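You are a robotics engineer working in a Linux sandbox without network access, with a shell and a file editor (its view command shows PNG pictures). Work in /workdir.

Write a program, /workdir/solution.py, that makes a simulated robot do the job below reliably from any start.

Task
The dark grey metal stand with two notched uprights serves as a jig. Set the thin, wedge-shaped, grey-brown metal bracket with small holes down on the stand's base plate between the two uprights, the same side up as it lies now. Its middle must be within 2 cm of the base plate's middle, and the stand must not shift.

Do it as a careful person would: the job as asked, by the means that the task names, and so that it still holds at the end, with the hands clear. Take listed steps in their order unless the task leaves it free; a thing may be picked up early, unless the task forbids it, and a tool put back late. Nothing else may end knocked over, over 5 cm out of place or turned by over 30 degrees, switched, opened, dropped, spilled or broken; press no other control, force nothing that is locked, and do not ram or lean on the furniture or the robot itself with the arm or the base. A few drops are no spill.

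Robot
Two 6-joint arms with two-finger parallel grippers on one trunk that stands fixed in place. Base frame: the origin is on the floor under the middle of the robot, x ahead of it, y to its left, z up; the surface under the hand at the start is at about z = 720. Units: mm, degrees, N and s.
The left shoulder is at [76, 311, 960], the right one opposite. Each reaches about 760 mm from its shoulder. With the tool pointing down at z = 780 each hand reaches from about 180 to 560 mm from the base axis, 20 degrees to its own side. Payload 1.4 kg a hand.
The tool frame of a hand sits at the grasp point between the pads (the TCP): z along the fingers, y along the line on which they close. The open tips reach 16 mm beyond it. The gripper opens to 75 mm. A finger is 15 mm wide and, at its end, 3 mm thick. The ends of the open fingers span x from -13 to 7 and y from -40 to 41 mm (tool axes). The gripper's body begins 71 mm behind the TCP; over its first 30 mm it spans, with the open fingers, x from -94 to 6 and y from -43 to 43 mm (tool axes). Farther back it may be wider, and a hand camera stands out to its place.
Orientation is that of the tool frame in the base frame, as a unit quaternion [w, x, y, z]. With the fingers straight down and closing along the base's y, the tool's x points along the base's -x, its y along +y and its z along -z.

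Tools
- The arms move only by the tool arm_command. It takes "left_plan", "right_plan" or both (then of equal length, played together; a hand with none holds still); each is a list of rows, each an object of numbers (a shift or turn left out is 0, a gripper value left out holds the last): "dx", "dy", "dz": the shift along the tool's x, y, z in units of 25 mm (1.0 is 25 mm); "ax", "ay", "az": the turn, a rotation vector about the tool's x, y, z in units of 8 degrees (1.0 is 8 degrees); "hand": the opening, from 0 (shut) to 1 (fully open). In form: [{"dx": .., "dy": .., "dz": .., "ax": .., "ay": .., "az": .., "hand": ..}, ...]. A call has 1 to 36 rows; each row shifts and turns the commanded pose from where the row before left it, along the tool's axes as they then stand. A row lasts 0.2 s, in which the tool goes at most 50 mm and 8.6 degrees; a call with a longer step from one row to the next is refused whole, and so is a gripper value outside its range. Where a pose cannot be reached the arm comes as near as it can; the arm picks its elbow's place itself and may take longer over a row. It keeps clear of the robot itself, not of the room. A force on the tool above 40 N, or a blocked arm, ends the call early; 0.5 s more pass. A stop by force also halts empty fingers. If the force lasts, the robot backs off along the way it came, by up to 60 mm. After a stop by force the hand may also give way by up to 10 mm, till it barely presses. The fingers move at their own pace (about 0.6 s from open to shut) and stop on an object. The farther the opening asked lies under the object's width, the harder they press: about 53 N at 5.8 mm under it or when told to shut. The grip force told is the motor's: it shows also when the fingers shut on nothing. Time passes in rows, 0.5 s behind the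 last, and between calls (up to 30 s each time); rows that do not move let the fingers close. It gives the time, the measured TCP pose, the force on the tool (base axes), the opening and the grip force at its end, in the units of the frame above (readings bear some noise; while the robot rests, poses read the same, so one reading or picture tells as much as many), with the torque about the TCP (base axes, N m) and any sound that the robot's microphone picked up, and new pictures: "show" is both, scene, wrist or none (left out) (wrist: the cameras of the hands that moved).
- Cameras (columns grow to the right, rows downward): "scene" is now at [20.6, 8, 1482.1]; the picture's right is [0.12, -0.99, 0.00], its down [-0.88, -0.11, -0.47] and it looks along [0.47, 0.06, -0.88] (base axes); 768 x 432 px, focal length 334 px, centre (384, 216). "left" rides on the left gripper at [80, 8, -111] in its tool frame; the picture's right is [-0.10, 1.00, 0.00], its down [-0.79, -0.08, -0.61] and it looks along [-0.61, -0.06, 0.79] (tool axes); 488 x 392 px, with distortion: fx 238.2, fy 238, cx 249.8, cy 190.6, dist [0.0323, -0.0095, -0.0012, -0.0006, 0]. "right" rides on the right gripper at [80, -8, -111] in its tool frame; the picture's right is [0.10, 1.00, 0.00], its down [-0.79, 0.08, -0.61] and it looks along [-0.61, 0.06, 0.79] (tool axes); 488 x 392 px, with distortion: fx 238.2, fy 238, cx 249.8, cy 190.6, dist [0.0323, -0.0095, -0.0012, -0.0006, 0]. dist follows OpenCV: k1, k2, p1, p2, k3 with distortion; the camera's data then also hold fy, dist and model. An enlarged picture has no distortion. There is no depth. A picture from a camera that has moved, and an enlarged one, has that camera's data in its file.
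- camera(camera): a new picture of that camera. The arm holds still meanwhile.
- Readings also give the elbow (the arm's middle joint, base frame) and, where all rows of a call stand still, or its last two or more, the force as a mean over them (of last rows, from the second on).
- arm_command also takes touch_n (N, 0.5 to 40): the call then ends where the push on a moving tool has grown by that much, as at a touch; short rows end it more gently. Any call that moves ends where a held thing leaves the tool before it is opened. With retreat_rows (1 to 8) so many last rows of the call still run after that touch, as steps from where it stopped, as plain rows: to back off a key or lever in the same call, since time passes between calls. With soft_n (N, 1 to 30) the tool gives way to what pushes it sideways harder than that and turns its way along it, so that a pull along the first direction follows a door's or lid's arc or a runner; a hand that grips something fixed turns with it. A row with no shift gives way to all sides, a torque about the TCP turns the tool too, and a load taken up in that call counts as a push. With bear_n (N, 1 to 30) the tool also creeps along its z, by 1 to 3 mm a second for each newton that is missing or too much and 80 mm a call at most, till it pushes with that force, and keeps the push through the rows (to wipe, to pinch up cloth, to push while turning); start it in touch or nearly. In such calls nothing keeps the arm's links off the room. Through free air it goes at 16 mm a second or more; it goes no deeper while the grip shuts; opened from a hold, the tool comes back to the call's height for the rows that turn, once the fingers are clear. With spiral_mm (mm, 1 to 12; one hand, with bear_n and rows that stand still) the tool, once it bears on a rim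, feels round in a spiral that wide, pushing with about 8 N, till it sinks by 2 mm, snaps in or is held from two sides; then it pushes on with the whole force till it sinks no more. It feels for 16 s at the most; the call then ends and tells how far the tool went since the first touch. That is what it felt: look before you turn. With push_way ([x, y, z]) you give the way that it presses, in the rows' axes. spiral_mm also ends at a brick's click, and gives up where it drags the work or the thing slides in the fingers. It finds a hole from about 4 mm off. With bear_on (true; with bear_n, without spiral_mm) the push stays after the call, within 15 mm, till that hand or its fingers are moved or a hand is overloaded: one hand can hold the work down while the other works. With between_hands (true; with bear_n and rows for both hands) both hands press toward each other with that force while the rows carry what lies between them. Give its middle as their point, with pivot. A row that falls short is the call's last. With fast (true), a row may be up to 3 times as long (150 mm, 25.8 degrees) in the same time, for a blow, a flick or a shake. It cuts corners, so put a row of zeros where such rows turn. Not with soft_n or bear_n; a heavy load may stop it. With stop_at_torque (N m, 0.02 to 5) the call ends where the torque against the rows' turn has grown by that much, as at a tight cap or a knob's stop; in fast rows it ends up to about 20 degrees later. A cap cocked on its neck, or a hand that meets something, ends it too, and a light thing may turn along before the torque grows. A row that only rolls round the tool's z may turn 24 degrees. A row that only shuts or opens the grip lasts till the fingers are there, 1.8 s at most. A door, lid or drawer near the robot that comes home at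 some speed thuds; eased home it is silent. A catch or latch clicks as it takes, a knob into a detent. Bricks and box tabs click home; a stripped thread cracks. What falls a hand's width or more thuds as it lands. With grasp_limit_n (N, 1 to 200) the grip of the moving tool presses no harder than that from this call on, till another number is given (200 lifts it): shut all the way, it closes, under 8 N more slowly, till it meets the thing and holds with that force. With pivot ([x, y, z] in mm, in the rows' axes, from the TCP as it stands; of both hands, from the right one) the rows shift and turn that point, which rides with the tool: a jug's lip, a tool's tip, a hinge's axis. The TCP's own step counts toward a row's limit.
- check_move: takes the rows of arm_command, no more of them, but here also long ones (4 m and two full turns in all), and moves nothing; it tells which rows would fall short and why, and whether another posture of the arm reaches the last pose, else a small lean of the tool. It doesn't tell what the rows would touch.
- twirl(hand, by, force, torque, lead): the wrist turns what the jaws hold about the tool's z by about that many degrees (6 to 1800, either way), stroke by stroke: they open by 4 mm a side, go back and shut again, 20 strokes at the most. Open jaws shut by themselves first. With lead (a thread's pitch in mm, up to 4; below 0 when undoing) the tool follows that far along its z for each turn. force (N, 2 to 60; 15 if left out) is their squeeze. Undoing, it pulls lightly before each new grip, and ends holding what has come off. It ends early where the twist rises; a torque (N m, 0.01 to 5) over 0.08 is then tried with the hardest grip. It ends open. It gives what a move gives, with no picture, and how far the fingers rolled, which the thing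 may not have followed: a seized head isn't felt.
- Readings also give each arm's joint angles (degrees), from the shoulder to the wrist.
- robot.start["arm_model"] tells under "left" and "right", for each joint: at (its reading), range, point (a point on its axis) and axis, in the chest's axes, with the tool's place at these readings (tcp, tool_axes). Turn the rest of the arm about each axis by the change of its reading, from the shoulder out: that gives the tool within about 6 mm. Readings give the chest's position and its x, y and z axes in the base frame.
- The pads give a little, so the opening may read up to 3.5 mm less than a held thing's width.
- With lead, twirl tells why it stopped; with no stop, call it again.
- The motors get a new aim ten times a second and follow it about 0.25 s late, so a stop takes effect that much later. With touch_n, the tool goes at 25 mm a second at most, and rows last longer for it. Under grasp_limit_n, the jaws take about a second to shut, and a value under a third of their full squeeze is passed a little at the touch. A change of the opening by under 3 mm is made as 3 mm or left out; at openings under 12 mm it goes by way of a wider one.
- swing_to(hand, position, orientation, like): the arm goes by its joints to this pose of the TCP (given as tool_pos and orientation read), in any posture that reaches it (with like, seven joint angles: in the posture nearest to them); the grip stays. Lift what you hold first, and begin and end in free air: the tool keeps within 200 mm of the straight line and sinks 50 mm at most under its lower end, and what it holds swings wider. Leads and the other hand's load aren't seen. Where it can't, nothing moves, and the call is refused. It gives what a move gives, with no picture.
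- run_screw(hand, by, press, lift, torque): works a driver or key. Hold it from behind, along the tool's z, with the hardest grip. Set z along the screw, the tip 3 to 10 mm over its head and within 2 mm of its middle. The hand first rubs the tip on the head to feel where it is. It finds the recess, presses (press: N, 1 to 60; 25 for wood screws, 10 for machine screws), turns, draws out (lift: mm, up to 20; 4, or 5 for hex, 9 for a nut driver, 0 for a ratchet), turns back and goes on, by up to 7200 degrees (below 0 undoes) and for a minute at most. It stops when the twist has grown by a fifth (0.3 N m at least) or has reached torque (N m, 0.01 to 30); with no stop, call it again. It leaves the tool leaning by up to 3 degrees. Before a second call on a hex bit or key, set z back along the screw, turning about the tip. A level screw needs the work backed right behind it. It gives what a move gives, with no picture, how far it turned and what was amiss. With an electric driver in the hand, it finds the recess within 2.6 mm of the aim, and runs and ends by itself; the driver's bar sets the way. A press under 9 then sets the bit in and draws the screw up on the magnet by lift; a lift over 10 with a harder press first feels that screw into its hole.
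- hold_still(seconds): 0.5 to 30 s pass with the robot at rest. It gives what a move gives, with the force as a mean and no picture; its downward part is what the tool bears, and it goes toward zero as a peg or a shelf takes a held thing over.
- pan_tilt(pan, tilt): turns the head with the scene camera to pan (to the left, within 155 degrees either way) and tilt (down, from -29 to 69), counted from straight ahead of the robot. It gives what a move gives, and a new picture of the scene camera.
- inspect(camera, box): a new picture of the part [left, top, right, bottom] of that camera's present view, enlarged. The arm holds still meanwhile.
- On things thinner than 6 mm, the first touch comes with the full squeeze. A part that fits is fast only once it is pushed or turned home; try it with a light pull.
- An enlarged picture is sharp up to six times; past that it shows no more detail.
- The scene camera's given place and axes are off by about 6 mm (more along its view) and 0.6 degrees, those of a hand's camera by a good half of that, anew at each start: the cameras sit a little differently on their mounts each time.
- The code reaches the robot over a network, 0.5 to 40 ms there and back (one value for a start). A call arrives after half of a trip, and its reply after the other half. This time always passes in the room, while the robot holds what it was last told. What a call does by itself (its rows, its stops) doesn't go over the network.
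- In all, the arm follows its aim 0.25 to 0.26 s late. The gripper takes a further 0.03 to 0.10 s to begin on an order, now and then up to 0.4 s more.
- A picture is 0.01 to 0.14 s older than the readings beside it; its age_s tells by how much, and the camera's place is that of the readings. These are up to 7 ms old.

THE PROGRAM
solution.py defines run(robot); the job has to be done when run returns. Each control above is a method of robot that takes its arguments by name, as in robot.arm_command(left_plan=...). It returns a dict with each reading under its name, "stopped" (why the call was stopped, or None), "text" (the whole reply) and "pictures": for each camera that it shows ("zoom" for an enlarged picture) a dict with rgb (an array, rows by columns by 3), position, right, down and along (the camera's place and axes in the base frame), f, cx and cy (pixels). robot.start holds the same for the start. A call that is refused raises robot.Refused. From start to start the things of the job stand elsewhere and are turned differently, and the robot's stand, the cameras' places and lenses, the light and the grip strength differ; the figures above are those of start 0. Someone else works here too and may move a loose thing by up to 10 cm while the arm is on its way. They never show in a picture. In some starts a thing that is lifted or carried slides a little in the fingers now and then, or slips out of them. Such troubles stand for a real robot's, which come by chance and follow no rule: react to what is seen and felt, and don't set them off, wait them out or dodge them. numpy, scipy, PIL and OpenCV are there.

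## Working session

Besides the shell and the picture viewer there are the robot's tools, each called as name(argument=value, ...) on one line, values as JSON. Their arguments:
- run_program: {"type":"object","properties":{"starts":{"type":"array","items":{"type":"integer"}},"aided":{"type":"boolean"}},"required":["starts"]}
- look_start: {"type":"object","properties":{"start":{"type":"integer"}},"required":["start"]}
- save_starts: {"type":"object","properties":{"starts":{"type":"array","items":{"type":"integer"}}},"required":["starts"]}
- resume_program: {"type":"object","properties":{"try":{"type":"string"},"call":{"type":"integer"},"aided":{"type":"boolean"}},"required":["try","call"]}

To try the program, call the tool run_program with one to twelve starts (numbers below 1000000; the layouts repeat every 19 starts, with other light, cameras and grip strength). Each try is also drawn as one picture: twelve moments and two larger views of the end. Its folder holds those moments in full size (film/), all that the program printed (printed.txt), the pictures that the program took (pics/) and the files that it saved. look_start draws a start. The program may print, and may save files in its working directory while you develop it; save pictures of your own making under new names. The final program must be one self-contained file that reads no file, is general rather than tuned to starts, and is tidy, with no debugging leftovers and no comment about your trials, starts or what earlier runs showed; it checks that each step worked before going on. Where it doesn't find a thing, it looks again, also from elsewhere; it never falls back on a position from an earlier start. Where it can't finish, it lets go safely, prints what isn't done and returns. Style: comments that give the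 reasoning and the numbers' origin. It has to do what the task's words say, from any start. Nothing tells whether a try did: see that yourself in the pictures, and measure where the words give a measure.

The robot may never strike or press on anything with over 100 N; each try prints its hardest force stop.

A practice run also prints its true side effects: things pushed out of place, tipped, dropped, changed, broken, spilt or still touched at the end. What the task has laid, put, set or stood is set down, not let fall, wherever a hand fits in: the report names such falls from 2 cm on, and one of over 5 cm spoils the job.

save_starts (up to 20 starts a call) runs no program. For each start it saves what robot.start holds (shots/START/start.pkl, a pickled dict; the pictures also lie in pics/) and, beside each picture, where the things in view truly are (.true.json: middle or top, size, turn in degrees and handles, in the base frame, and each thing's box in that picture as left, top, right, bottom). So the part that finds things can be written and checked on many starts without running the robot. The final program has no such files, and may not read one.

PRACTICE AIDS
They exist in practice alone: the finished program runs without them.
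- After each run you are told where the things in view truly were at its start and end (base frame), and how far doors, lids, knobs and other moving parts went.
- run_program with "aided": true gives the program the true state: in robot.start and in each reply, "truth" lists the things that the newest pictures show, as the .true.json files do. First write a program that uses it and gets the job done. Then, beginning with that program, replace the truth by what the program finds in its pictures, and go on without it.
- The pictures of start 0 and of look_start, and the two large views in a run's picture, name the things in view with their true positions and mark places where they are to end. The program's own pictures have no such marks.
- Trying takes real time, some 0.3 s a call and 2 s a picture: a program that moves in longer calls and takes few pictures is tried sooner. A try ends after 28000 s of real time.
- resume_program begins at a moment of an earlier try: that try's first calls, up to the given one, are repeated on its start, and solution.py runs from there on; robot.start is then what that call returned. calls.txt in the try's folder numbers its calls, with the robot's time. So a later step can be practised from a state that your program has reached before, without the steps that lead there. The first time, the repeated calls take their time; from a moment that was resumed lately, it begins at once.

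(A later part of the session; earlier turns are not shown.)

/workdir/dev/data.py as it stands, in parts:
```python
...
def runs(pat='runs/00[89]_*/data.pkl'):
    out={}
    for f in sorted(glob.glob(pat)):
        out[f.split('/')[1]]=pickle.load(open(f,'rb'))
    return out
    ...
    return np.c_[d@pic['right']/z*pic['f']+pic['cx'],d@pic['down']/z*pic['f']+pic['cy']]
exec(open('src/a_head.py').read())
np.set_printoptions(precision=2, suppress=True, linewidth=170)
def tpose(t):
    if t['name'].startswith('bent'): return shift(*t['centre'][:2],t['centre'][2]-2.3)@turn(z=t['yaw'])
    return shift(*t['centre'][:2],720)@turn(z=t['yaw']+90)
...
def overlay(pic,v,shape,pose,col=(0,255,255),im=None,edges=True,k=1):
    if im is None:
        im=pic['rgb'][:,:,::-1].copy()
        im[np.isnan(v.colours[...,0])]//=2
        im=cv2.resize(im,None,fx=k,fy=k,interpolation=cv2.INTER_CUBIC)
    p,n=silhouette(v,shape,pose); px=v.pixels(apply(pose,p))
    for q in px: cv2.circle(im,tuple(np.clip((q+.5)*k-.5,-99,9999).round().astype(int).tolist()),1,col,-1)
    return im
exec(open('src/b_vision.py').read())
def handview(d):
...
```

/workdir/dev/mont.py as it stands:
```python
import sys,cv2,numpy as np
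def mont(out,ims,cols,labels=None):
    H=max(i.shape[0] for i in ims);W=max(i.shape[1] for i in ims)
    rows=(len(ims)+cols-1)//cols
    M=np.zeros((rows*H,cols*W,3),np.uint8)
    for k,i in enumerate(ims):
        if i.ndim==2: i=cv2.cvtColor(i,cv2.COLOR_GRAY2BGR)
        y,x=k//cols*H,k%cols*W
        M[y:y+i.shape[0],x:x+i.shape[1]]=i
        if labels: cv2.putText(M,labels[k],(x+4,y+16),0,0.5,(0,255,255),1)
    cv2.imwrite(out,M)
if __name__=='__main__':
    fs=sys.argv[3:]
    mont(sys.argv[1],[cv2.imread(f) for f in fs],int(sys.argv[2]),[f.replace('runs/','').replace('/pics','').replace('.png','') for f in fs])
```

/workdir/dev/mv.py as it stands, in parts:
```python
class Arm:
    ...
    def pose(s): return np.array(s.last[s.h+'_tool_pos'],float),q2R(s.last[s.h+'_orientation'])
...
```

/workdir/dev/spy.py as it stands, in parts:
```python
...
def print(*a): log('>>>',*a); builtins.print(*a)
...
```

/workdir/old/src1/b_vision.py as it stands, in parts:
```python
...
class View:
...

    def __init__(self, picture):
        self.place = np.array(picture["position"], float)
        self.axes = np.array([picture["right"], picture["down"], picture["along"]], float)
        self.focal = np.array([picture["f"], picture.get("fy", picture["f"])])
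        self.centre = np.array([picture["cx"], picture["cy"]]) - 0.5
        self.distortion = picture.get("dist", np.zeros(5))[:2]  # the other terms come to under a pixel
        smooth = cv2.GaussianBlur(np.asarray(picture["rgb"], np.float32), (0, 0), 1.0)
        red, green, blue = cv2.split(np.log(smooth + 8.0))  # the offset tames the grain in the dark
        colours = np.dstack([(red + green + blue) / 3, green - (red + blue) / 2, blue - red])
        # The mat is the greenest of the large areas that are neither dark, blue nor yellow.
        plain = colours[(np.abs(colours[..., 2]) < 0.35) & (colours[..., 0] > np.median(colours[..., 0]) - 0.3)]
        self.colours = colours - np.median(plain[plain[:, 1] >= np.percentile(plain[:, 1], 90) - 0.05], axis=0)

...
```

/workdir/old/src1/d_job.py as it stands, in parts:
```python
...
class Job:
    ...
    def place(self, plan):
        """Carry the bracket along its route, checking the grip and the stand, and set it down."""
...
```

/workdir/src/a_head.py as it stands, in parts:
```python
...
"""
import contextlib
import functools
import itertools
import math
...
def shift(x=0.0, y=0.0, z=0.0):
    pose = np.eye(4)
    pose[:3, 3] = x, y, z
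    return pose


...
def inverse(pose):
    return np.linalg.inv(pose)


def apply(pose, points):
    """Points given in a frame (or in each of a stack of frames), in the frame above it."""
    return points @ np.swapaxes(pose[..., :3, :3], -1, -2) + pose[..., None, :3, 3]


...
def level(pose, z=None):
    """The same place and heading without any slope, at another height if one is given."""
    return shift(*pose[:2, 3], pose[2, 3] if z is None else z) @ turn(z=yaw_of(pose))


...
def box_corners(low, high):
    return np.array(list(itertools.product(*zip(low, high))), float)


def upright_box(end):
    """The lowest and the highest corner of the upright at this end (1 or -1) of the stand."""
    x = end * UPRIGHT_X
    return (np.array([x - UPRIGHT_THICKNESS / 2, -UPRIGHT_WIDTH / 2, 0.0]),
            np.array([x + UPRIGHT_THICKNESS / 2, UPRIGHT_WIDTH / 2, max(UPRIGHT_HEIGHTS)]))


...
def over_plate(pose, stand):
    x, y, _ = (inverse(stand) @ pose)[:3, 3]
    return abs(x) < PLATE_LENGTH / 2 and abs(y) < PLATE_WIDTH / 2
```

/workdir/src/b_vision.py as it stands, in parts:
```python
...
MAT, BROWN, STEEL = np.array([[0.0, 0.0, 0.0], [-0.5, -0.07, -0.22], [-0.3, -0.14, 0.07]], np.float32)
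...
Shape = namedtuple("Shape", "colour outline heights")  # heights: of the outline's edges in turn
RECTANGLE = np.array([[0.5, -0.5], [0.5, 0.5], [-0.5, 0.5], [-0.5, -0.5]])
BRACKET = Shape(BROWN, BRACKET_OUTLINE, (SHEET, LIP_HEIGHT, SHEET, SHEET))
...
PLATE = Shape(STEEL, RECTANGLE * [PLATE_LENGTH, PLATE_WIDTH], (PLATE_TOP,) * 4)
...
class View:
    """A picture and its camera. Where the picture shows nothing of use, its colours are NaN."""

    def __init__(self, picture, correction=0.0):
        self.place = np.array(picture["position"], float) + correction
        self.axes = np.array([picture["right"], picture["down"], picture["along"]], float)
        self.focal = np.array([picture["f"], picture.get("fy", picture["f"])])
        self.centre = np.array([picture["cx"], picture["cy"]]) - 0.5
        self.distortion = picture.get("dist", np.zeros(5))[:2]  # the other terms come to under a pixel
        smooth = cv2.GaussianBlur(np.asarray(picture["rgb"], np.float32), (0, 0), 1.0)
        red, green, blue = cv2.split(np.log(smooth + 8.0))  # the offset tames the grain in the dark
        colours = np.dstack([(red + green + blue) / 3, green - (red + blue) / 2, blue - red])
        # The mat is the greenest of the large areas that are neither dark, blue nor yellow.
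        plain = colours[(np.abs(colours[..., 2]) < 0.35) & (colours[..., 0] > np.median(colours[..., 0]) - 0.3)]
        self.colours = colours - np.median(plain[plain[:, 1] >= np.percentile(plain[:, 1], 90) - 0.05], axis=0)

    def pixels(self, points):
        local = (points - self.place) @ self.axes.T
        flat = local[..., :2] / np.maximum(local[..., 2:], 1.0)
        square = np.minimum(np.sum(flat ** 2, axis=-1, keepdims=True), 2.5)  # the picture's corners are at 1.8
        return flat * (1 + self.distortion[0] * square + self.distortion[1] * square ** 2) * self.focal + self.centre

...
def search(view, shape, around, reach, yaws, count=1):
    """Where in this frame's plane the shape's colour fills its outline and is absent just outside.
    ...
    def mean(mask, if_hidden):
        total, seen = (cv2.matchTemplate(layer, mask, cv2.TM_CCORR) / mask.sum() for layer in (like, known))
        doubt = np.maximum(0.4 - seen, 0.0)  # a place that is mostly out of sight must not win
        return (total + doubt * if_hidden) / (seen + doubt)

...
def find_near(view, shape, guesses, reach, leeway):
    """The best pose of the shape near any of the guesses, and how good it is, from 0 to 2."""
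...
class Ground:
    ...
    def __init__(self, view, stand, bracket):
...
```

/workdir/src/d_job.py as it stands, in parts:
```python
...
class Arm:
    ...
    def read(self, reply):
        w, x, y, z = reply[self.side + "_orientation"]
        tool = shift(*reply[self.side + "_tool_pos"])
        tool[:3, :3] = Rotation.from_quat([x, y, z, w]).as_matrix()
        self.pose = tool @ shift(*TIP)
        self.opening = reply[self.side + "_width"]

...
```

```bash
cd /workdir; cat runs/010_start23/log.txt; echo; grep -v '^  [0-9]' runs/010_start34/log.txt | grep -v 'see.*plate' | head -150
```

```text
  1.2 left 3 [266.1, 341.5, 983.7] [3.4, 1.6, 0.9] 74.9 
  2.5 right 4 [267.4, -338.9, 985.9] [4.4, 1.4, 2.2] 74.9 
    see 0 plate 1 match 1.24 [ 305.7 -148.9  720. ] -135 vs guess [ 2.2  1.8 -0. ] [-0.  -0.   1.4]
    see 1 plate 1 match 0.60 [ 143.4 -325.9  720. ] 90 vs guess [ 6.   2.8 -0. ] [ 0.  -0.   2.3]
    see 2 plate 1 match 0.58 [ 142.8 -182.1  720. ] -90 vs guess [16.  -1.8  0. ] [ 0.   0.  -1.8]
    see 3 bracket 1 match 1.75 [471.9   1.3 720. ] -135 vs guess [-0.8 -1.  -0. ] [-0.  -0.   1.1]
SURVEY scene [471.9   1.3 720. ] -135 [ 305.7 -148.9] -135 rel [-223.7   13.1] TRUE rel [-224.7   15.9] err [ 1.1 -2.8] abs [-18.1   6.3]
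PLAN ('Pinch', ('right', 20, -18), [array([472.,   1.]), array([527., -53.]), array([ 370., -212.]), array([ 306., -149.])])
  7.5 right 10 [445.4, -26.4, 876.2] [-8.0, -5.3, -1.3] 27.0 
  8.6 right 3 [459.9, -17.4, 831.0] [-5.3, -3.7, -1.0] 27.0 
    see 4 bracket 1 match 1.66 [492.1 -11.1 715.4] -134 vs guess [-5.4 23.1 -4.6] [ 0.4 -1.8  0.8]
>>> Looking again: the bracket lies 24 mm from where it was thought to be.
  9.9 right 3 [454.6, -20.9, 862.7] [1.2, -0.4, -2.0] 27.0 
  12.4 right 10 [262.7, -339.8, 980.6] [0.5, 0.0, -1.9] 27.0 
    see 5 plate 1 match 1.23 [ 307.6 -146.8  720. ] -135 vs guess [-0.6  1.7 -0. ] [-0.  -0.   1.4]
    see 6 plate 1 match 0.58 [ 142.8 -184.1  720. ] -90 vs guess [16.  -1.7  0. ] [ 0.   0.  -1.8]
    see 7 plate 1 match 0.60 [ 143.5 -332.1  720. ] -90 vs guess [ 2.  -2.5 -0. ] [ 0.   0.  -1.7]
    see 8 bracket 1 match 1.75 [471.9   1.3 720. ] -135 vs guess [-0.8 -1.  -0. ] [-0.  -0.   1.1]
SURVEY scene [471.9   1.3 720. ] -135 [ 307.6 -146.8] -135 rel [-220.8   13. ] TRUE rel [-224.8   15.8] err [ 4.  -2.8] abs [-18.1   6.3]
    see 9 plate 1 match 1.25 [ 327.6 -159.2  720. ] -135 vs guess [ 2.5  2.  -0. ] [-0.  -0.   1.4]
    see 10 plate 1 match 0.02 [163. 332. 720.] -92 vs guess [14.   0.5  0. ] [-0.  -0.  -3.6]
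    see 11 plate 1 match 0.61 [ 165.4 -326.2  720. ] -90 vs guess [-15.8  -0.   -0. ] [ 0.   0.  -1.7]
    see 12 bracket 1 match 1.77 [493.9  -9.  720. ] -135 vs guess [-0.6 -0.8 -0. ] [-0.  -0.   1.2]
SURVEY scene [493.9  -9.  720. ] -135 [ 327.6 -159.2] -135 rel [-223.6   13.1] TRUE rel [-224.7   15.8] err [ 1.1 -2.7] abs [ 3.9 -4. ]
PLAN ('Pinch', ('right', 20, -18), [array([494.,  -9.]), array([549., -63.]), array([ 392., -222.]), array([ 328., -159.])])
  19.6 right 10 [469.2, -36.0, 875.0] [-8.3, -6.9, -0.2] 27.0 
  20.8 right 3 [482.9, -28.5, 831.7] [-5.0, -4.0, -0.5] 27.0 
    see 13 bracket 1 match 1.68 [491.1 -11.1 715.4] -134 vs guess [ 3.4 -0.5 -4.6] [ 0.3 -1.9  0.5]
    bared 0.0
  22.3 right 4 [505.0, -14.7, 768.3] [-8.0, -5.7, 0.6] 27.0 
  23.3 right 2 [508.9, -13.4, 751.5] [-3.7, -1.9, 1.9] 27.0 
    see 14 bracket 1 match 1.70 [491.5  -9.2 718. ] -134 vs guess [ 1.6 -0.8  1.7] [ 0.6 -0.5 -0.2]
  24.7 right 4 [506.8, -15.8, 736.9] [-1.1, -0.9, 2.2] 27.0 
  25.4 right 1 [506.8, -15.8, 736.5] [-6.2, -3.3, 3.4] 27.0 
    see 15 bracket 1 match 1.66 [491.2  -7.8 717.5] -134 vs guess [-0.8 -1.2 -0.4] [0.1 0.1 0.2]
    offset [-0.6  0.6 -3.9] miss [-1.5 -2.6 -0.6]
  27.1 right 4 [507.3, -15.6, 736.4] [-3.5, -2.7, 3.1] 0.0 
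      truth bent shield  [492.0, -8.0, 722.0] -135.0 0
  28.6 right 5 [504.3, -17.3, 762.5] [8.1, 5.4, -3.2] 0.0 
      truth bent shield  [488.0, -8.0, 747.0] -135.0 0
    see 16 bracket 4 match 1.79 [489.5 -12.5 744.1] -135 vs guess [ 2.5  0.2 -0.7] [ 0.4 -1.5 -0.1]
    held [2.3 1.  0.8]
  32.5 right 16 [401.5, -227.8, 767.9] [3.0, 1.3, -1.6] 0.0 
      truth bent shield  [387.0, -220.0, 755.0] -135.0 1
    bared 0.0
    see 17 bracket 4 match 1.74 [ 387.5 -223.   749. ] -135 vs guess [ 2.   0.9 -1.3] [ 0.4 -1.6 -0.1]
    held [1.6 1.5 1.4]
  34.5 right 6 [341.0, -169.0, 769.7] [-0.2, -1.4, -1.2] 0.0 
      truth bent shield  [326.0, -161.0, 757.0] -135.0 1
    see 18 bracket 4 match 1.60 [ 324.6 -165.7  754.6] -135 vs guess [4.7 0.3 2.4] [ 0.1 -2.  -0.2]
    held [ 4.5  1.7 -2.1]
    see 19 bay 1 match 1.73 [ 330.8 -148.2  713.8] -134 vs guess [-10.   -4.5  -2.3] [-0.  -1.8  0.5]
  35.5 right 1 [337.9, -162.0, 770.0] [2.8, -1.0, -3.0] 0.0 
      truth bent shield  [323.0, -154.0, 757.0] -135.0 1
    see 20 bracket 4 match 1.71 [ 321.5 -158.6  754.7] -135 vs guess [4.7 0.2 2.3] [ 0.  -2.1 -0.2]
    held [ 4.5  1.7 -1.9]
    see 21 bay 1 match 1.78 [ 329.4 -149.8  713.8] -134 vs guess [-7.9 -4.4 -2.3] [-0.3 -2.   0.6]
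  37.4 right 6 [340.8, -160.2, 750.7] [0.2, 0.0, 2.5] 0.0 
      truth bent shield  [326.0, -151.0, 738.0] -135.0 2
  38.2 right 1 [341.0, -159.5, 745.8] [1.6, -1.6, 3.1] 0.0 
      truth bent shield  [327.0, -151.0, 733.0] -135.0 2
  39.0 right 1 [341.3, -159.8, 743.4] [-0.3, 0.5, 5.8] 0.0 
      truth bent shield  [327.0, -151.0, 731.0] -135.0 1
  39.8 right 1 [341.1, -159.5, 742.6] [-1.3, -1.3, 8.1] 0.0 
  40.5 right 1 [341.1, -159.3, 742.8] [2.2, -1.2, 4.0] 0.0 
  42.1 right 4 [341.9, -159.1, 742.5] [-1.5, -1.5, 3.8] 14.0 
      truth bent shield  [327.0, -150.0, 730.0] -135.0 0
  44.2 right 8 [304.8, -178.2, 868.4] [-1.4, -1.1, -3.6] 14.0 
  46.0 right 6 [264.7, -336.7, 985.9] [-3.2, 1.9, -3.4] 14.0 
    see 22 plate 1 match 1.06 [ 327.6 -159.2  720. ] -135 vs guess [ 2.5  2.  -0. ] [-0.  -0.   1.4]
    see 23 plate 1 match 0.01 [157.8 336.3 720. ] -94 vs guess [ 7.5 -4.4 -0. ] [ 0.  0. -6.]
    see 24 plate 1 match 0.60 [ 165.5 -340.   720. ] -90 vs guess [-10.   -0.1  -0. ] [ 0.   0.  -1.7]
    see 25 bracket 1 match 1.76 [ 333.9 -153.2  728. ] -134 vs guess [-0.4 -3.5 -0. ] [-0.  -0.   1.6]
SURVEY scene [ 333.9 -153.2  728. ] -134 [ 327.6 -159.2] -135 rel [-8.7  0.2] TRUE rel [-7.1  1.5] err [-1.6 -1.2] abs [ 6.9 -3.2]
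PLAN ('Pinch', ('right', 20, -18), [array([ 334., -153.]), array([ 328., -159.])])
  49.7 right 5 [312.8, -179.8, 885.4] [3.4, -0.7, 1.7] 27.0 
  50.9 right 3 [327.6, -171.6, 840.0] [0.2, -1.0, 2.1] 27.0 
    see 26 bracket 1 match 1.74 [ 325.2 -156.9  724.7] -134 vs guess [ 8.7 -3.6 -3.3] [ 0.8 -2.7  0.4]
    bared 0.0
  52.4 right 4 [338.2, -161.4, 773.0] [-2.8, -0.1, 3.0] 27.0 
  53.3 right 2 [340.4, -158.3, 757.5] [-2.7, -3.0, 2.9] 27.0 
    see 27 bracket 1 match 1.77 [ 326.1 -154.7  727. ] -134 vs guess [2.4 0.4 1.5] [ 1.2 -0.7 -0.1]
  54.6 right 3 [342.6, -158.6, 747.3] [0.3, -1.4, 2.9] 27.0 
  55.3 right 1 [343.6, -158.1, 743.6] [-0.5, -0.6, 3.5] 27.0 
  56.1 right 1 [343.8, -158.0, 743.2] [-1.4, -1.7, 8.9] 27.0 
    see 28 bracket 1 match 1.69 [ 326.7 -154.2  726.5] -134 vs guess [-0.8  0.  -0.4] [0.5 0.3 0. ]
    offset [-6.3  0.6 -2.6] miss [-3.6  0.   2.6]
  57.7 right 4 [349.0, -154.8, 743.1] [-2.4, -1.2, 6.8] 0.0 
      truth bent shield  [333.0, -148.0, 730.0] -134.0 0
  59.0 right 4 [339.8, -159.2, 768.9] [3.6, 4.3, -3.5] 0.0 
      truth bent shield  [323.0, -151.0, 756.0] -135.0 1
    see 29 bracket 4 match 1.68 [ 322.4 -157.   752.7] -134 vs guess [6.3 0.1 1.6] [ 0.2 -2.3 -0. ]
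    held [ 6.   2.  -1.2]
  60.0 right 1 [335.1, -165.0, 770.9] [3.1, 2.1, -3.0] 0.0 
      truth bent shield  [318.0, -156.0, 758.0] -135.0 1
    see 30 bracket 4 match 1.71 [ 317.5 -162.7  755.4] -135 vs guess [ 6.4 -0.1  2.3] [ 0.1 -2.7 -0.3]
    held [ 6.2  2.  -1.8]
    see 31 bay 1 match 1.68 [ 330.1 -151.   713.8] -134 vs guess [-11.6   1.   -3.5] [-0.5 -2.   0.5]
  61.7 right 5 [336.2, -165.7, 750.9] [-0.1, 0.3, 1.9] 0.0 
      truth bent shield  [320.0, -157.0, 738.0] -135.0 1
  62.5 right 1 [336.3, -165.6, 747.1] [0.9, 2.0, 1.4] 0.0 
      truth bent shield  [320.0, -157.0, 734.0] -135.0 1
  63.2 right 1 [336.1, -165.8, 743.5] [-0.4, 0.6, 2.5] 0.0 
      truth bent shield  [320.0, -157.0, 731.0] -135.0 1
  64.0 right 1 [336.4, -165.9, 742.8] [-2.0, -0.5, 7.0] 0.0 
      truth bent shield  [320.0, -157.0, 730.0] -135.0 0
  64.7 right 1 [336.5, -165.9, 743.0] [-0.2, 0.3, 2.8] 0.0 
  66.2 right 4 [336.5, -165.9, 742.8] [-1.2, 0.4, 1.3] 14.0 
      truth bent shield  [319.0, -155.0, 730.0] -133.0 0
  68.4 right 8 [298.5, -185.9, 867.1] [-0.2, 1.4, -3.1] 14.0 
  70.0 right 5 [264.7, -337.2, 984.3] [-4.4, 3.6, -3.8] 14.0 
    see 32 plate 1 match 1.03 [ 329.7 -157.   720. ] -135 vs guess [-0.5  1.9 -0. ] [-0.  -0.   1.4]
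    see 33 plate 1 match 0.02 [162.7 330.  720. ] -87 vs guess [16.   0.1  0. ] [-0.  -0.   0.6]
    see 34 plate 1 match 0.60 [ 165.5 -340.   720. ] -90 vs guess [-2.  -0.4 -0. ] [ 0.   0.  -1.7]
    see 35 bracket 1 match 1.75 [ 326.3 -158.7  728. ] -133 vs guess [-1.  -3.6 -0. ] [-0. -0.  3.]
SURVEY scene [ 326.3 -158.7  728. ] -133 [ 329.7 -157. ] -135 rel [ 3.7 -1.3] TRUE rel [ 2.1 -0.7] err [ 1.6 -0.5] abs [ 7.3 -3.7]
>>> Done: the bracket lies on the base plate, at most 7 mm from its middle.

    see 3 bracket 1 match 1.82 [618.7  97.1 720. ] -135 vs guess [-1.3 -0.3 -0. ] [-0.  -0.   0.7]
SURVEY scene [618.7  97.1 720. ] -135 [494. -91.] -135 rel [-221.1  -45.4] TRUE rel [-224.   -45.1] err [ 2.9 -0.3] abs [-9.3  4.1]
PLAN ('Slide', ('left', 35, 26), array([  40, -120]))
    see 4 bracket 1 match 1.82 [638.   91.1 719.8] -136 vs guess [-9.4 17.8 -0.2] [ 1.1  1.5 -1.1]
>>> Looking again: the bracket lies 18 mm from where it was thought to be.
    see 8 bracket 1 match 1.82 [618.7  97.1 720. ] -135 vs guess [-1.3 -0.3 -0. ] [-0.  -0.   0.8]
SURVEY scene [618.7  97.1 720. ] -135 [494. -91.] -135 rel [-221.1  -45.5] TRUE rel [-224.   -45.2] err [ 2.9 -0.3] abs [-9.3  4.1]
    see 12 bracket 1 match 1.83 [635.4  91.3 720. ] -135 vs guess [-1.9 -0.  -0. ] [-0.  -0.   0.8]
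SURVEY scene [635.4  91.3 720. ] -135 [510.8 -96.7] -135 rel [-221.   -45.4] TRUE rel [-224.1  -45. ] err [ 3.1 -0.3] abs [ 7.4 -1.7]
PLAN ('Slide', ('right', 45, 80), array([  40, -100]))
    see 13 bracket 1 match 1.67 [623.7 108.5 732.4] -135 vs guess [ -3.8 -20.4  12.4] [-2.1  3.6  0.1]
>>> Looking again: the bracket lies 17 mm from where it was thought to be.
    see 17 bracket 1 match 1.83 [635.4  91.4 720. ] -135 vs guess [-1.9 -0.  -0. ] [-0.  -0.   0.7]
SURVEY scene [635.4  91.4 720. ] -135 [510.7 -96.8] -135 rel [-221.1  -45.4] TRUE rel [-224.   -45.1] err [ 3.  -0.3] abs [ 7.4 -1.6]
    see 21 bracket 1 match 1.83 [622.1 102.5 720. ] -135 vs guess [-0.4 -0.3 -0. ] [-0.  -0.   0.8]
SURVEY scene [622.1 102.5 720. ] -135 [497.4 -85.6] -135 rel [-221.1  -45.4] TRUE rel [-224.   -45.1] err [ 2.9 -0.3] abs [-5.9  9.5]
PLAN ('Slide', ('left', 45, -63), array([  40, -100]))
    see 22 bracket 1 match 1.70 [645.6  81.  726. ] -136 vs guess [-1.5 31.8  6. ] [ 1.7  2.2 -0.6]
>>> Looking again: the bracket lies 29 mm from where it was thought to be.
    see 26 bracket 1 match 1.82 [622.1 102.5 720. ] -135 vs guess [-0.4 -0.3 -0. ] [-0.  -0.   0.7]
SURVEY scene [622.1 102.5 720. ] -135 [497.4 -85.6] -135 rel [-221.1  -45.5] TRUE rel [-224.   -45.1] err [ 3.  -0.4] abs [-5.9  9.5]
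    see 30 bracket 1 match 1.82 [641.7  80.9 720. ] -135 vs guess [-0.4 -0.8 -0. ] [-0.  -0.   0.7]
SURVEY scene [641.7  80.9 720. ] -135 [ 517.  -107.1] -135 rel [-221.   -45.3] TRUE rel [-224.   -45.1] err [ 3.1 -0.2] abs [ 13.7 -12.1]
PLAN ('Slide', ('right', 45, 79), array([  40, -120]))
    see 31 bracket 1 match 1.70 [624.5 107.6 731.5] -135 vs guess [ -6.6 -31.1  11.5] [-2.4  3.8 -0. ]
>>> Looking again: the bracket lies 28 mm from where it was thought to be.
    see 35 bracket 1 match 1.82 [641.7  80.9 720. ] -135 vs guess [-0.4 -0.8 -0. ] [-0.  -0.   0.8]
SURVEY scene [641.7  80.9 720. ] -135 [ 517.1 -107.1] -135 rel [-221.   -45.4] TRUE rel [-224.   -45.2] err [ 3.1 -0.3] abs [ 13.7 -12.1]
    see 39 bracket 1 match 1.82 [623.  101.1 720. ] -135 vs guess [-1.5 -0.1 -0. ] [-0.  -0.   0.8]
SURVEY scene [623.  101.1 720. ] -135 [498.3 -87. ] -135 rel [-221.1  -45.4] TRUE rel [-224.   -45.2] err [ 2.9 -0.3] abs [-5.   8.1]
PLAN ('Slide', ('left', 45, -63), array([  40, -100]))
    see 40 bracket 1 match 1.70 [645.   80.7 725.4] -136 vs guess [-1.2 30.   5.4] [ 1.7  2.3 -0.6]
>>> Looking again: the bracket lies 27 mm from where it was thought to be.
    see 44 bracket 1 match 1.82 [623.  101.1 720. ] -135 vs guess [-1.5 -0.1 -0. ] [-0.  -0.   0.8]
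SURVEY scene [623.  101.1 720. ] -135 [498.3 -87. ] -135 rel [-221.1  -45.4] TRUE rel [-224.   -45.1] err [ 3.  -0.3] abs [-5.   8.1]
    see 48 bracket 1 match 1.80 [641.   80.5 720. ] -135 vs guess [-1.1  0.4 -0. ] [-0.  -0.   0.7]
SURVEY scene [641.   80.5 720. ] -135 [ 516.4 -107.7] -135 rel [-221.   -45.5] TRUE rel [-224.   -45.1] err [ 3.  -0.3] abs [ 13.  -12.5]
PLAN ('Slide', ('right', 45, 79), array([  40, -120]))
    see 49 bracket 1 match 1.70 [624.4 107.1 731.7] -135 vs guess [ -6.9 -30.6  11.7] [-2.4  3.9 -0.1]
>>> Looking again: the bracket lies 27 mm from where it was thought to be.
    see 53 bracket 1 match 1.81 [641.   80.5 720. ] -135 vs guess [-1.1  0.4 -0. ] [-0.  -0.   0.7]
SURVEY scene [641.   80.5 720. ] -135 [ 516.4 -107.7] -135 rel [-221.   -45.5] TRUE rel [-224.   -45.2] err [ 3.  -0.4] abs [ 13.  -12.5]
    see 57 bracket 1 match 1.82 [622.8 100.2 720. ] -135 vs guess [-0.7  0.4 -0. ] [-0.  -0.   0.7]
SURVEY scene [622.8 100.2 720. ] -135 [498.1 -87.9] -135 rel [-221.1  -45.4] TRUE rel [-224.1  -45.1] err [ 3.  -0.3] abs [-5.2  7.2]
PLAN ('Slide', ('right', 45, 81), array([  40, -120]))
    see 58 bracket 1 match 1.69 [623.7 108.6 730.1] -135 vs guess [-6.5 -5.3 10.1] [-1.   4.4  0.1]
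    bared 0.0
    see 59 bracket 1 match 1.67 [622.   99.9 732.1] -136 vs guess [0.3 3.3 4.5] [-0.7 -0.8 -0.5]
      truth bent shield  [629.0, 94.0, 722.0] -135.0 0
    see 60 bracket 1 match 1.63 [623.6  99.4 732.6] -135 vs guess [-0.8  1.4  0.5] [-0.4 -0.6  0.5]
    offset [-2.7  2.4  8.5] miss [-2.6 -3.4  1.9]
      truth bent shield  [664.0, 0.0, 722.0] -136.0 0
      truth bent shield  [662.0, -8.0, 722.0] -137.0 0
      truth bent shield  [661.0, -8.0, 722.0] -137.0 0
    see 64 bracket 1 match 1.81 [654.8  -0.6 720. ] -137 vs guess [-1.5 -0.4 -0. ] [-0.  -0.  -0.9]
SURVEY scene [654.8  -0.6 720. ] -137 [498.1 -87.9] -135 rel [-172.6   48.7] TRUE rel [-176.2   49.8] err [ 3.5 -1.1] abs [-6.2  7.4]
PLAN ('Slide', ('right', 35, -106), array([-20, -80]))
    see 65 bracket 1 match 1.65 [670.4  -0.7 734.3] -138 vs guess [-11.3  10.6  14.3] [ 1.   3.4 -1. ]
    bared 0.0
    see 66 bracket 1 match 1.74 [669.6  -3.9 737.6] -137 vs guess [-2.1  3.9  5.5] [-1.4  0.7  0.4]
      truth bent shield  [662.0, -8.0, 722.0] -137.0 0
    see 67 bracket 1 match 1.72 [673.4  -5.9 736.7] -137 vs guess [-1.5  4.  -1. ] [-0.2  0.3  0.2]
    offset [11.  -1.8 12.5] miss [4.5 1.2 2.5]
      truth bent shield  [657.0, -76.0, 722.0] -136.0 0
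      truth bent shield  [653.0, -83.0, 722.0] -136.0 0
      truth bent shield  [647.0, -85.0, 722.0] -137.0 0
    see 71 bracket 1 match 1.76 [641.2 -76.4 720. ] -137 vs guess [-2.  -0.3 -0. ] [-0.  -0.  -1.1]
SURVEY scene [641.2 -76.4 720. ] -137 [498.1 -87.9] -135 rel [-109.6   92.8] TRUE rel [-111.9   94.5] err [ 2.3 -1.7] abs [-5.8  8.6]
PLAN ('Slide', ('right', 35, -21), array([-20, -60]))
    see 72 bracket 1 match 1.56 [658.3 -70.6 729.2] -137 vs guess [-16.5   7.4   9.2] [ 0.4  5.2 -0. ]
    bared 0.0
    see 73 bracket 1 match 1.62 [656.4 -77.9 732.1] -137 vs guess [-2.   4.8  6.2] [0.8 0.1 0.1]
      truth bent shield  [649.0, -84.0, 722.0] -137.0 0
    see 74 bracket 1 match 1.58 [656.  -78.4 731.7] -137 vs guess [ 0.6  0.  -0.3] [-0.1 -0.5  0.1]
    offset [10.8  0.8  6.6] miss [-2.8  2.5  4.2]
      truth bent shield  [643.0, -132.0, 722.0] -137.0 0
      truth bent shield  [636.0, -141.0, 722.0] -137.0 0
      truth bent shield  [628.0, -143.0, 722.0] -137.0 0
    see 78 bracket 1 match 1.78 [ 622.4 -133.6  720. ] -137 vs guess [-1.9 -1.4 -0. ] [-0. -0. -1.]
SURVEY scene [ 622.4 -133.6  720. ] -137 [498.1 -88. ] -135 rel [-55.9 120. ] TRUE rel [-57.6 122.2] err [ 1.7 -2.2] abs [-5.6  9.4]
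PLAN ('Pinch', ('right', 35, -18), [array([ 622., -134.]), array([ 562., -152.]), array([498., -88.])])
    see 79 bracket 1 match 1.71 [ 636.2 -131.6  729.7] -137 vs guess [-11.6   7.9   9.7] [ 0.4  4.4 -0.3]
    bared 0.0
    see 80 bracket 1 match 1.72 [ 629.7 -138.6  732.2] -138 vs guess [2.7 1.5 5.6] [-0.  -0.9 -0.3]
      truth bent shield  [631.0, -142.0, 722.0] -137.0 0
    see 81 bracket 1 match 1.58 [ 631.4 -139.1  730.9] -137 vs guess [-0.8  1.5 -1.4] [-0.4  0.2  0.1]
    offset [ 8.5 -1.9  7.3] miss [-3.4  1.7  4.8]
      truth bent shield  [631.0, -140.0, 723.0] -136.0 0
      truth bent shield  [617.0, -146.0, 745.0] -137.0 6
    see 82 bracket 4 match 1.78 [ 618.2 -141.4  754.6] -138 vs guess [ 6.  -2.9  3. ] [ 0.2 -1.2 -0.4]
    held [ 6.8 -0.8 -2.8]
      truth bent shield  [559.0, -161.0, 749.0] -135.0 6
    bared 0.0
      truth bent shield  [559.0, -161.0, 750.0] -135.0 6
    see 83 bracket 4 match 1.86 [ 560.9 -156.8  758. ] -136 vs guess [ 3.8 -3.2  2.3] [ 0.2 -1.  -0.1]
    held [ 4.6 -1.8 -2.2]
      truth bent shield  [501.0, -101.0, 758.0] -134.0 6
    see 84 bracket 4 match 1.64 [499.2 -93.1 767.5] -135 vs guess [ 6.6 -3.2  3. ] [ 0.3 -1.4  0. ]
    held [ 7.3 -1.  -2.8]
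    see 85 bay 1 match 1.61 [509.3 -78.7 729.9] -135 vs guess [-9.8 -6.   2.6] [ 0.3  2.9 -0.3]
      truth bent shield  [506.0, -98.0, 747.0] -134.0 5
      truth bent shield  [507.0, -98.0, 743.0] -134.0 5
      truth bent shield  [506.0, -98.0, 738.0] -134.0 5
      truth bent shield  [507.0, -98.0, 734.0] -134.0 4
      truth bent shield  [508.0, -97.0, 734.0] -134.0 4
      truth bent shield  [508.0, -98.0, 730.0] -134.0 0
    see 89 bracket 1 match 1.80 [503.8 -88.5 728. ] -134 vs guess [ 2. -4. -0.] [-0.  -0.   1.6]
SURVEY scene [503.8 -88.5 728. ] -134 [498.1 -88. ] -135 rel [-3.7  4.4] TRUE rel [-4.3  5.6] err [ 0.6 -1.2] abs [-4.2  9.5]
>>> Done: the bracket lies on the base plate, at most 14 mm from its middle.
```

```bash
cd /workdir; cat > dev/tv8.py <<'E'
import sys,time; sys.path.insert(0,'dev')
from data import *
R=runs()
ims=[];lab=[]
for k in list(R)[:12]:
    d=[d for d in R[k] if d['tag']=='zs'][0]
    v=View(d['pic']); p,m=find_near(v,PLATE,[tpose(d['T']['s'])],40,(15,15,.1,.1,.1,8))
    im=overlay(d['pic'],v,PLATE,p)
    for e in (1,-1):
        c=v.pixels(apply(p,box_corners(*upright_box(e)))); cv2.polylines(im,[cv2.convexHull(c.round().astype(np.int32))],True,(0,0,255),1)
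    ims.append(im);lab.append(k+' %.2f'%m); print(im.shape)
mont('v/o.png',ims,4,lab)
E
python dev/tv8.py
```

```text
(432, 768, 3)
(432, 768, 3)
(432, 768, 3)
(432, 768, 3)
(432, 768, 3)
(432, 768, 3)
(432, 768, 3)
(432, 768, 3)
(432, 768, 3)
(432, 768, 3)
(432, 768, 3)
(432, 768, 3)
```

View /workdir/v/o.png

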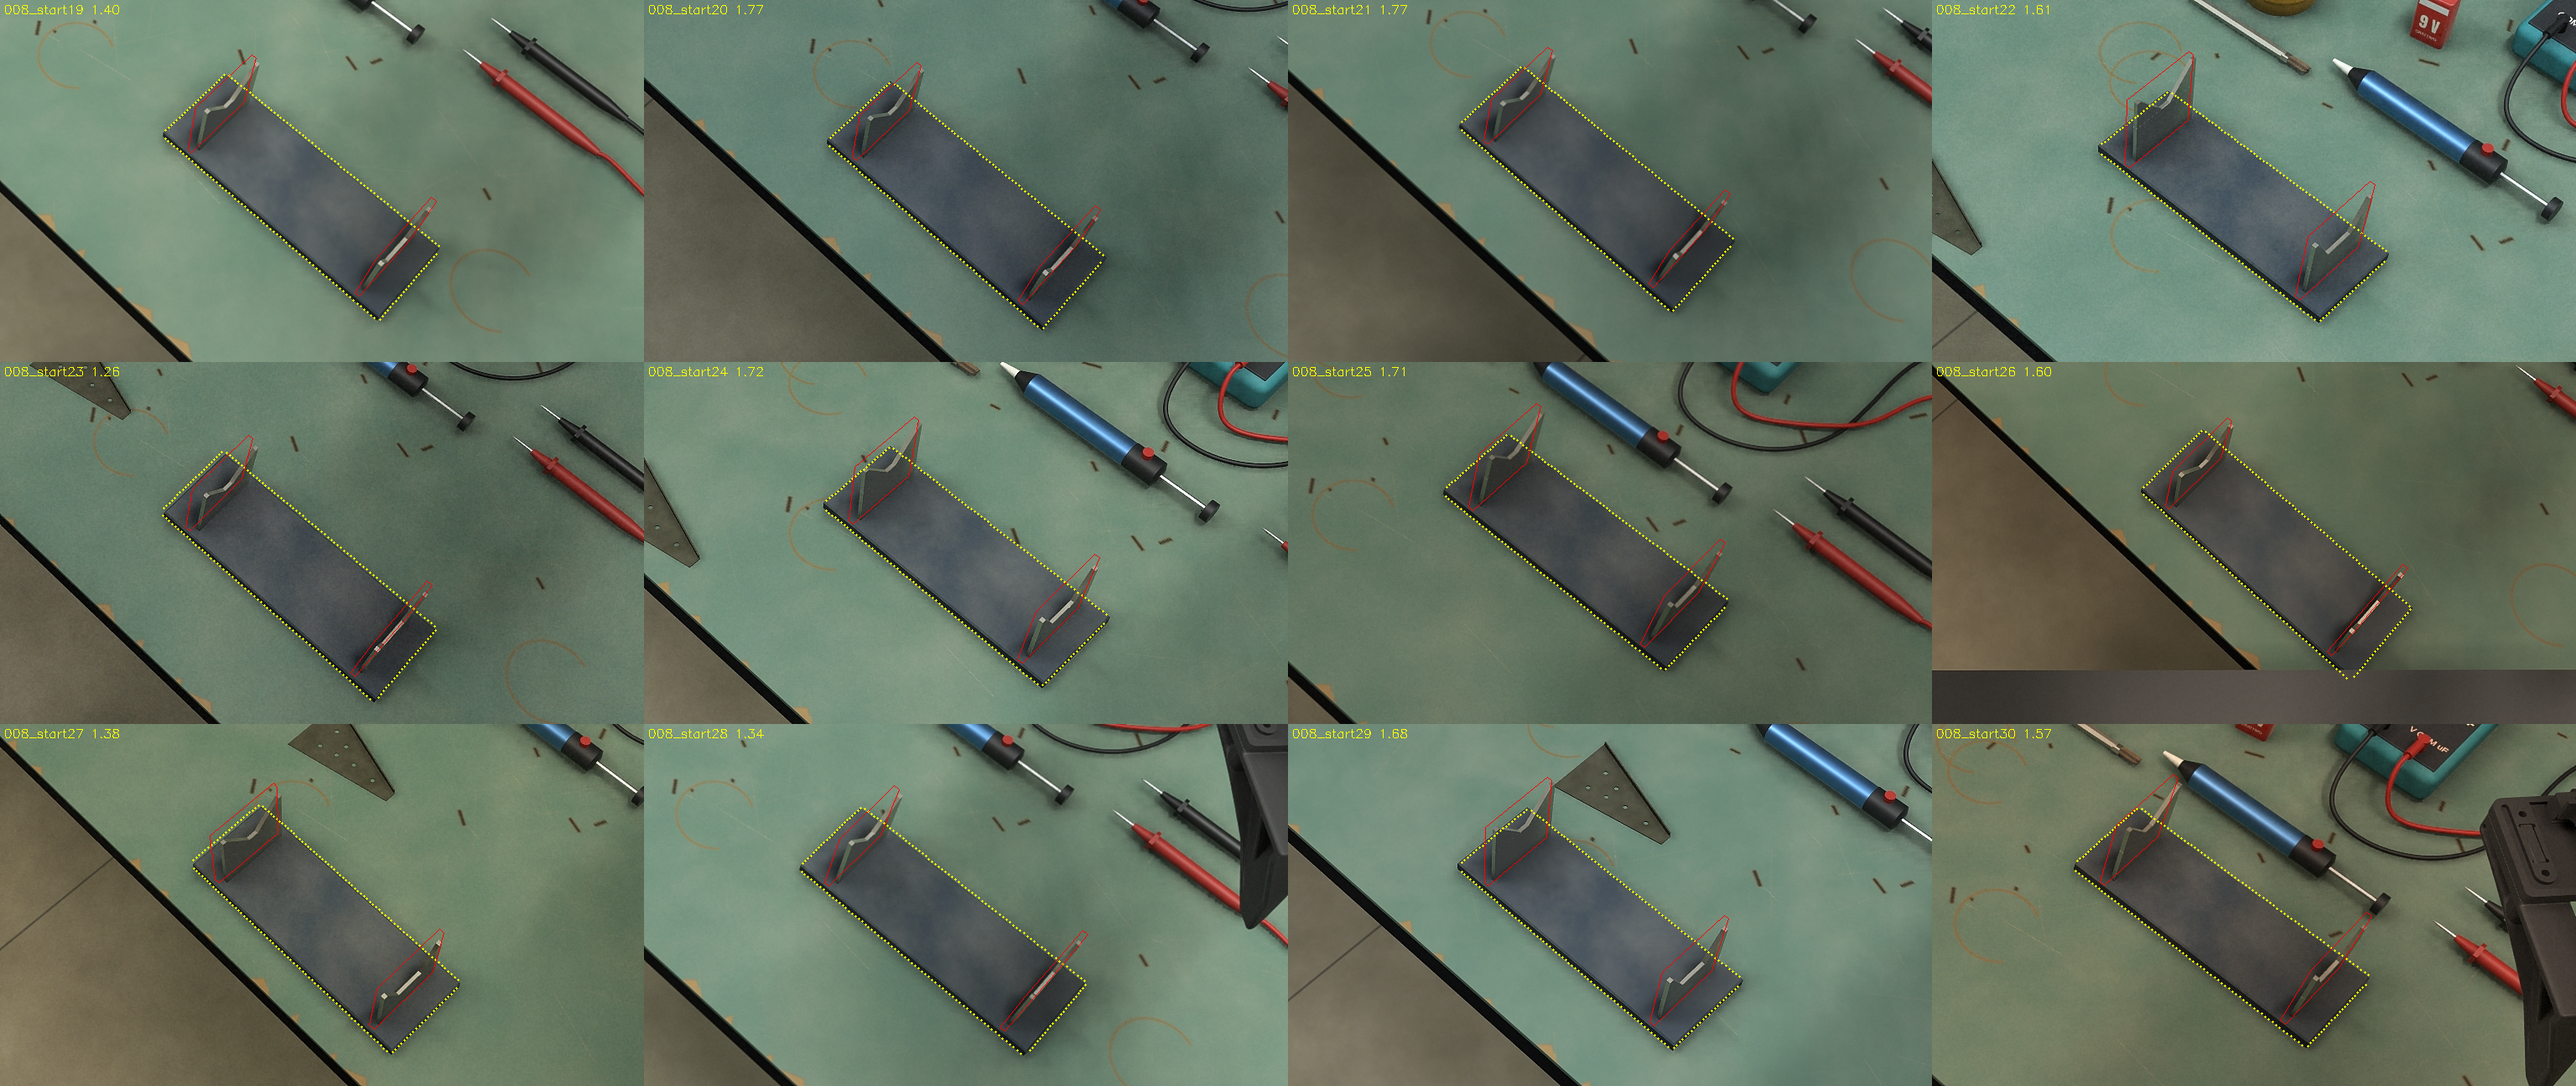

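```bash
cd /workdir; python - <<'E'
s=open('src/b_vision.py').read()
s=s.replace('''    def __init__(self, picture, correction=0.0):
        self.place = np.array(picture["position"], float) + correction
''','''    def __init__(self, picture):
        self.place = np.array(picture["position"], float)
''')
s=s.replace('''    def pixels(self, points):
''','''    def corrected(self, correction):
        """The same picture, with its camera moved by this pose."""
        view = copy.copy(self)
        view.place, view.axes = apply(correction, self.place[None])[0], self.axes @ correction[:3, :3].T
        return view

    def pixels(self, points):
''')
open('src/b_vision.py','w').write(s)
s=open('src/a_head.py').read()
s=s.replace('import contextlib\n','import contextlib\nimport copy\n')
open('src/a_head.py','w').write(s)
E
cat > dev/tv9.py <<'E'
import sys,time; sys.path.insert(0,'dev')
from data import *
R=runs()
FLAT=(15,15,.1,.1,.1,8)
rng=np.random.default_rng(0)
for lee in (FLAT,(15,15,10,.1,.1,8),(15,15,10,.6,.6,8)):
  E=[]
  for k,D in R.items():
    for i,d in enumerate(D):
        if d['tag']!='zs': continue
        db=D[i-1]; ts,tb=tpose(d['T']['s']),tpose(d['T']['b'])
        if tb[2,3]<700: continue
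        v=View(d['pic']); g=search(v,PLATE,shift(*rng.normal(0,2,2))@ts,40,[-3,0,3])[0][1]
        p,m=find_near(v,PLATE,[g],16,lee)
        corr=level(p,720)@inverse(p); s=level(p,720)
        vb=View(db['pic']).corrected(corr)
        g=search(vb,BRACKET,level(tb,720+8*over_plate(tb,ts)),40,[0])[0][1]
        b,mb=find_near(vb,BRACKET,[g],16,FLAT)
        e=(inverse(s)@b)[:2,3]-(inverse(ts)@tb)[:2,3]
        E.append([*e,*(s-ts)[:2,3],p[2,3]-720,m,mb,over_plate(tb,ts)])
  E=np.array(E)
  for on in (0,1):
    X=E[E[:,7]==on]; print(lee,on,len(X),'\n mean',X.mean(0),'\n std',X.std(0),'\n min',X.min(0),'\n max',X.max(0))
E
python dev/tv9.py
```

```text
(15, 15, 0.1, 0.1, 0.1, 8) 0 44 
 mean [ 0.58  0.37 -0.52  2.02 -0.    1.49  1.81  0.  ] 
 std [1.73 0.71 5.37 6.93 0.   0.18 0.06 0.  ] 
 min [ -4.49  -2.04 -13.29 -24.89  -0.01   1.22   1.52   0.  ] 
 max [ 3.89  1.56 12.33 13.88  0.    1.77  1.87  0.  ]
(15, 15, 0.1, 0.1, 0.1, 8) 1 22 
 mean [ 0.34  0.48 -0.76  0.23 -0.    1.31  1.81  1.  ] 
 std [1.06 0.61 6.29 8.08 0.   0.18 0.03 0.  ] 
 min [ -2.53  -1.13 -15.36 -24.88  -0.01   1.04   1.75   1.  ] 
 max [ 2.04  1.51 12.39 13.95  0.    1.57  1.85  1.  ]
(15, 15, 10, 0.1, 0.1, 8) 0 44 
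 mean [ 2.73  0.53  2.98  1.05 -7.09  1.7   1.81  0.  ] 
 std [1.17 0.94 5.4  6.52 5.52 0.06 0.09 0.  ] 
 min [  0.02  -1.57  -9.93 -24.93 -19.85   1.53   1.3    0.  ] 
 max [ 5.51  2.86 14.41 12.71  5.85  1.77  1.87  0.  ]
(15, 15, 10, 0.1, 0.1, 8) 1 22 
 mean [ 0.35  0.08  2.57 -0.56 -6.55  1.49  1.81  1.  ] 
 std [0.47 0.49 6.18 7.65 6.71 0.06 0.03 0.  ] 
 min [ -0.49  -1.16  -9.68 -24.91 -19.92   1.34   1.75   1.  ] 
 max [ 1.41  1.01 15.7  12.79  6.23  1.57  1.88  1.  ]
(15, 15, 10, 0.6, 0.6, 8) 0 44 
 mean [ 1.49  0.7   2.39  1.22 -6.3   1.71  1.81  0.  ] 
 std [0.88 1.15 5.36 6.59 5.49 0.06 0.06 0.  ] 
 min [ -0.45  -2.2  -10.08 -24.87 -18.93   1.53   1.53   0.  ] 
 max [ 4.    3.52 14.13 12.79  7.43  1.77  1.87  0.  ]
(15, 15, 10, 0.6, 0.6, 8) 1 22 
 mean [ 0.3   0.13  2.03 -0.39 -5.81  1.5   1.81  1.  ] 
 std [0.39 0.48 6.11 7.73 6.63 0.05 0.02 0.  ] 
 min [ -0.48  -1.17  -9.92 -24.85 -18.65   1.35   1.76   1.  ] 
 max [ 1.06  1.04 14.58 12.81  7.7   1.57  1.86  1.  ]
```

```bash
cd /workdir; cat > dev/tv10.py <<'E'
import sys,time; sys.path.insert(0,'dev')
from data import *
R=runs()
FLAT=(15,15,.1,.1,.1,8)
rng=np.random.default_rng(0)
lee=(15,15,10,.6,.6,8)
for L,W in ((199,68.5),(198.5,69.5),(198.5,68),(198,69)):
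  E=[]; PLATE=Shape(STEEL,RECTANGLE*[L,W],(8.,)*4)
  for k,D in R.items():
    for i,d in enumerate(D):
        if d['tag']!='zs': continue
        db=D[i-1]; ts,tb=tpose(d['T']['s']),tpose(d['T']['b'])
        if tb[2,3]<700: continue
        v=View(d['pic']); g=search(v,PLATE,shift(*rng.normal(0,2,2))@ts,40,[-3,0,3])[0][1]
        p,m=find_near(v,PLATE,[g],16,lee)
        corr=level(p,720)@inverse(p); s=level(p,720)
        vb=View(db['pic']).corrected(corr)
        g=search(vb,BRACKET,level(tb,720+8*over_plate(tb,ts)),40,[0])[0][1]
        b,mb=find_near(vb,BRACKET,[g],16,FLAT)
        e=(inverse(s)@b)[:2,3]-(inverse(ts)@tb)[:2,3]
        E.append([*e,*(s-ts)[:2,3],p[2,3]-720,m,mb,over_plate(tb,ts),*p[:2,2]*57])
  E=np.array(E)
  for on in (0,1):
    X=E[E[:,7]==on]; print(L,W,on,len(X),'\n mean',X.mean(0),'\n std',X.std(0))
E
python dev/tv10.py
```

```text
199 68.5 0 44 
 mean [ 0.54  0.02 -1.01  2.5   0.17  1.72  1.82  0.    0.    0.03] 
 std [0.65 0.46 5.48 6.65 5.42 0.04 0.06 0.   0.11 0.2 ]
199 68.5 1 22 
 mean [ 0.18 -0.03 -1.5   0.88  0.82  1.49  1.81  1.   -0.04  0.09] 
 std [0.39 0.53 6.1  7.81 6.54 0.04 0.03 0.   0.11 0.22]
198.5 69.5 0 44 
 mean [-0.34  0.36 -0.32  2.25 -1.03  1.71  1.81  0.    0.33 -0.85] 
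 std [0.74 0.65 5.38 6.61 5.49 0.05 0.06 0.   0.12 0.21]
198.5 69.5 1 22 
 mean [ 0.17  0.13 -0.71  0.61 -0.56  1.49  1.81  1.    0.27 -0.78] 
 std [0.38 0.49 6.06 7.75 6.62 0.05 0.03 0.   0.13 0.26]
198.5 68 0 44 
 mean [ 0.04 -0.23 -2.4   3.03  2.84  1.71  1.81  0.   -0.09  0.28] 
 std [0.66 0.76 5.56 6.7  5.37 0.05 0.06 0.   0.11 0.18]
198.5 68 1 22 
 mean [ 0.14 -0.07 -2.92  1.39  3.49  1.5   1.81  1.   -0.12  0.32] 
 std [0.39 0.55 6.15 7.86 6.5  0.04 0.03 0.   0.12 0.2 ]
198 69 0 44 
 mean [-0.94  0.17 -1.66  2.75  1.52  1.71  1.81  0.    0.21 -0.64] 
 std [0.81 0.41 5.41 6.63 5.42 0.06 0.06 0.   0.12 0.22]
198 69 1 22 
 mean [ 0.13  0.09 -2.11  1.11  2.07  1.49  1.81  1.    0.16 -0.57] 
 std [0.37 0.5  6.07 7.78 6.56 0.05 0.02 0.   0.12 0.25]
```

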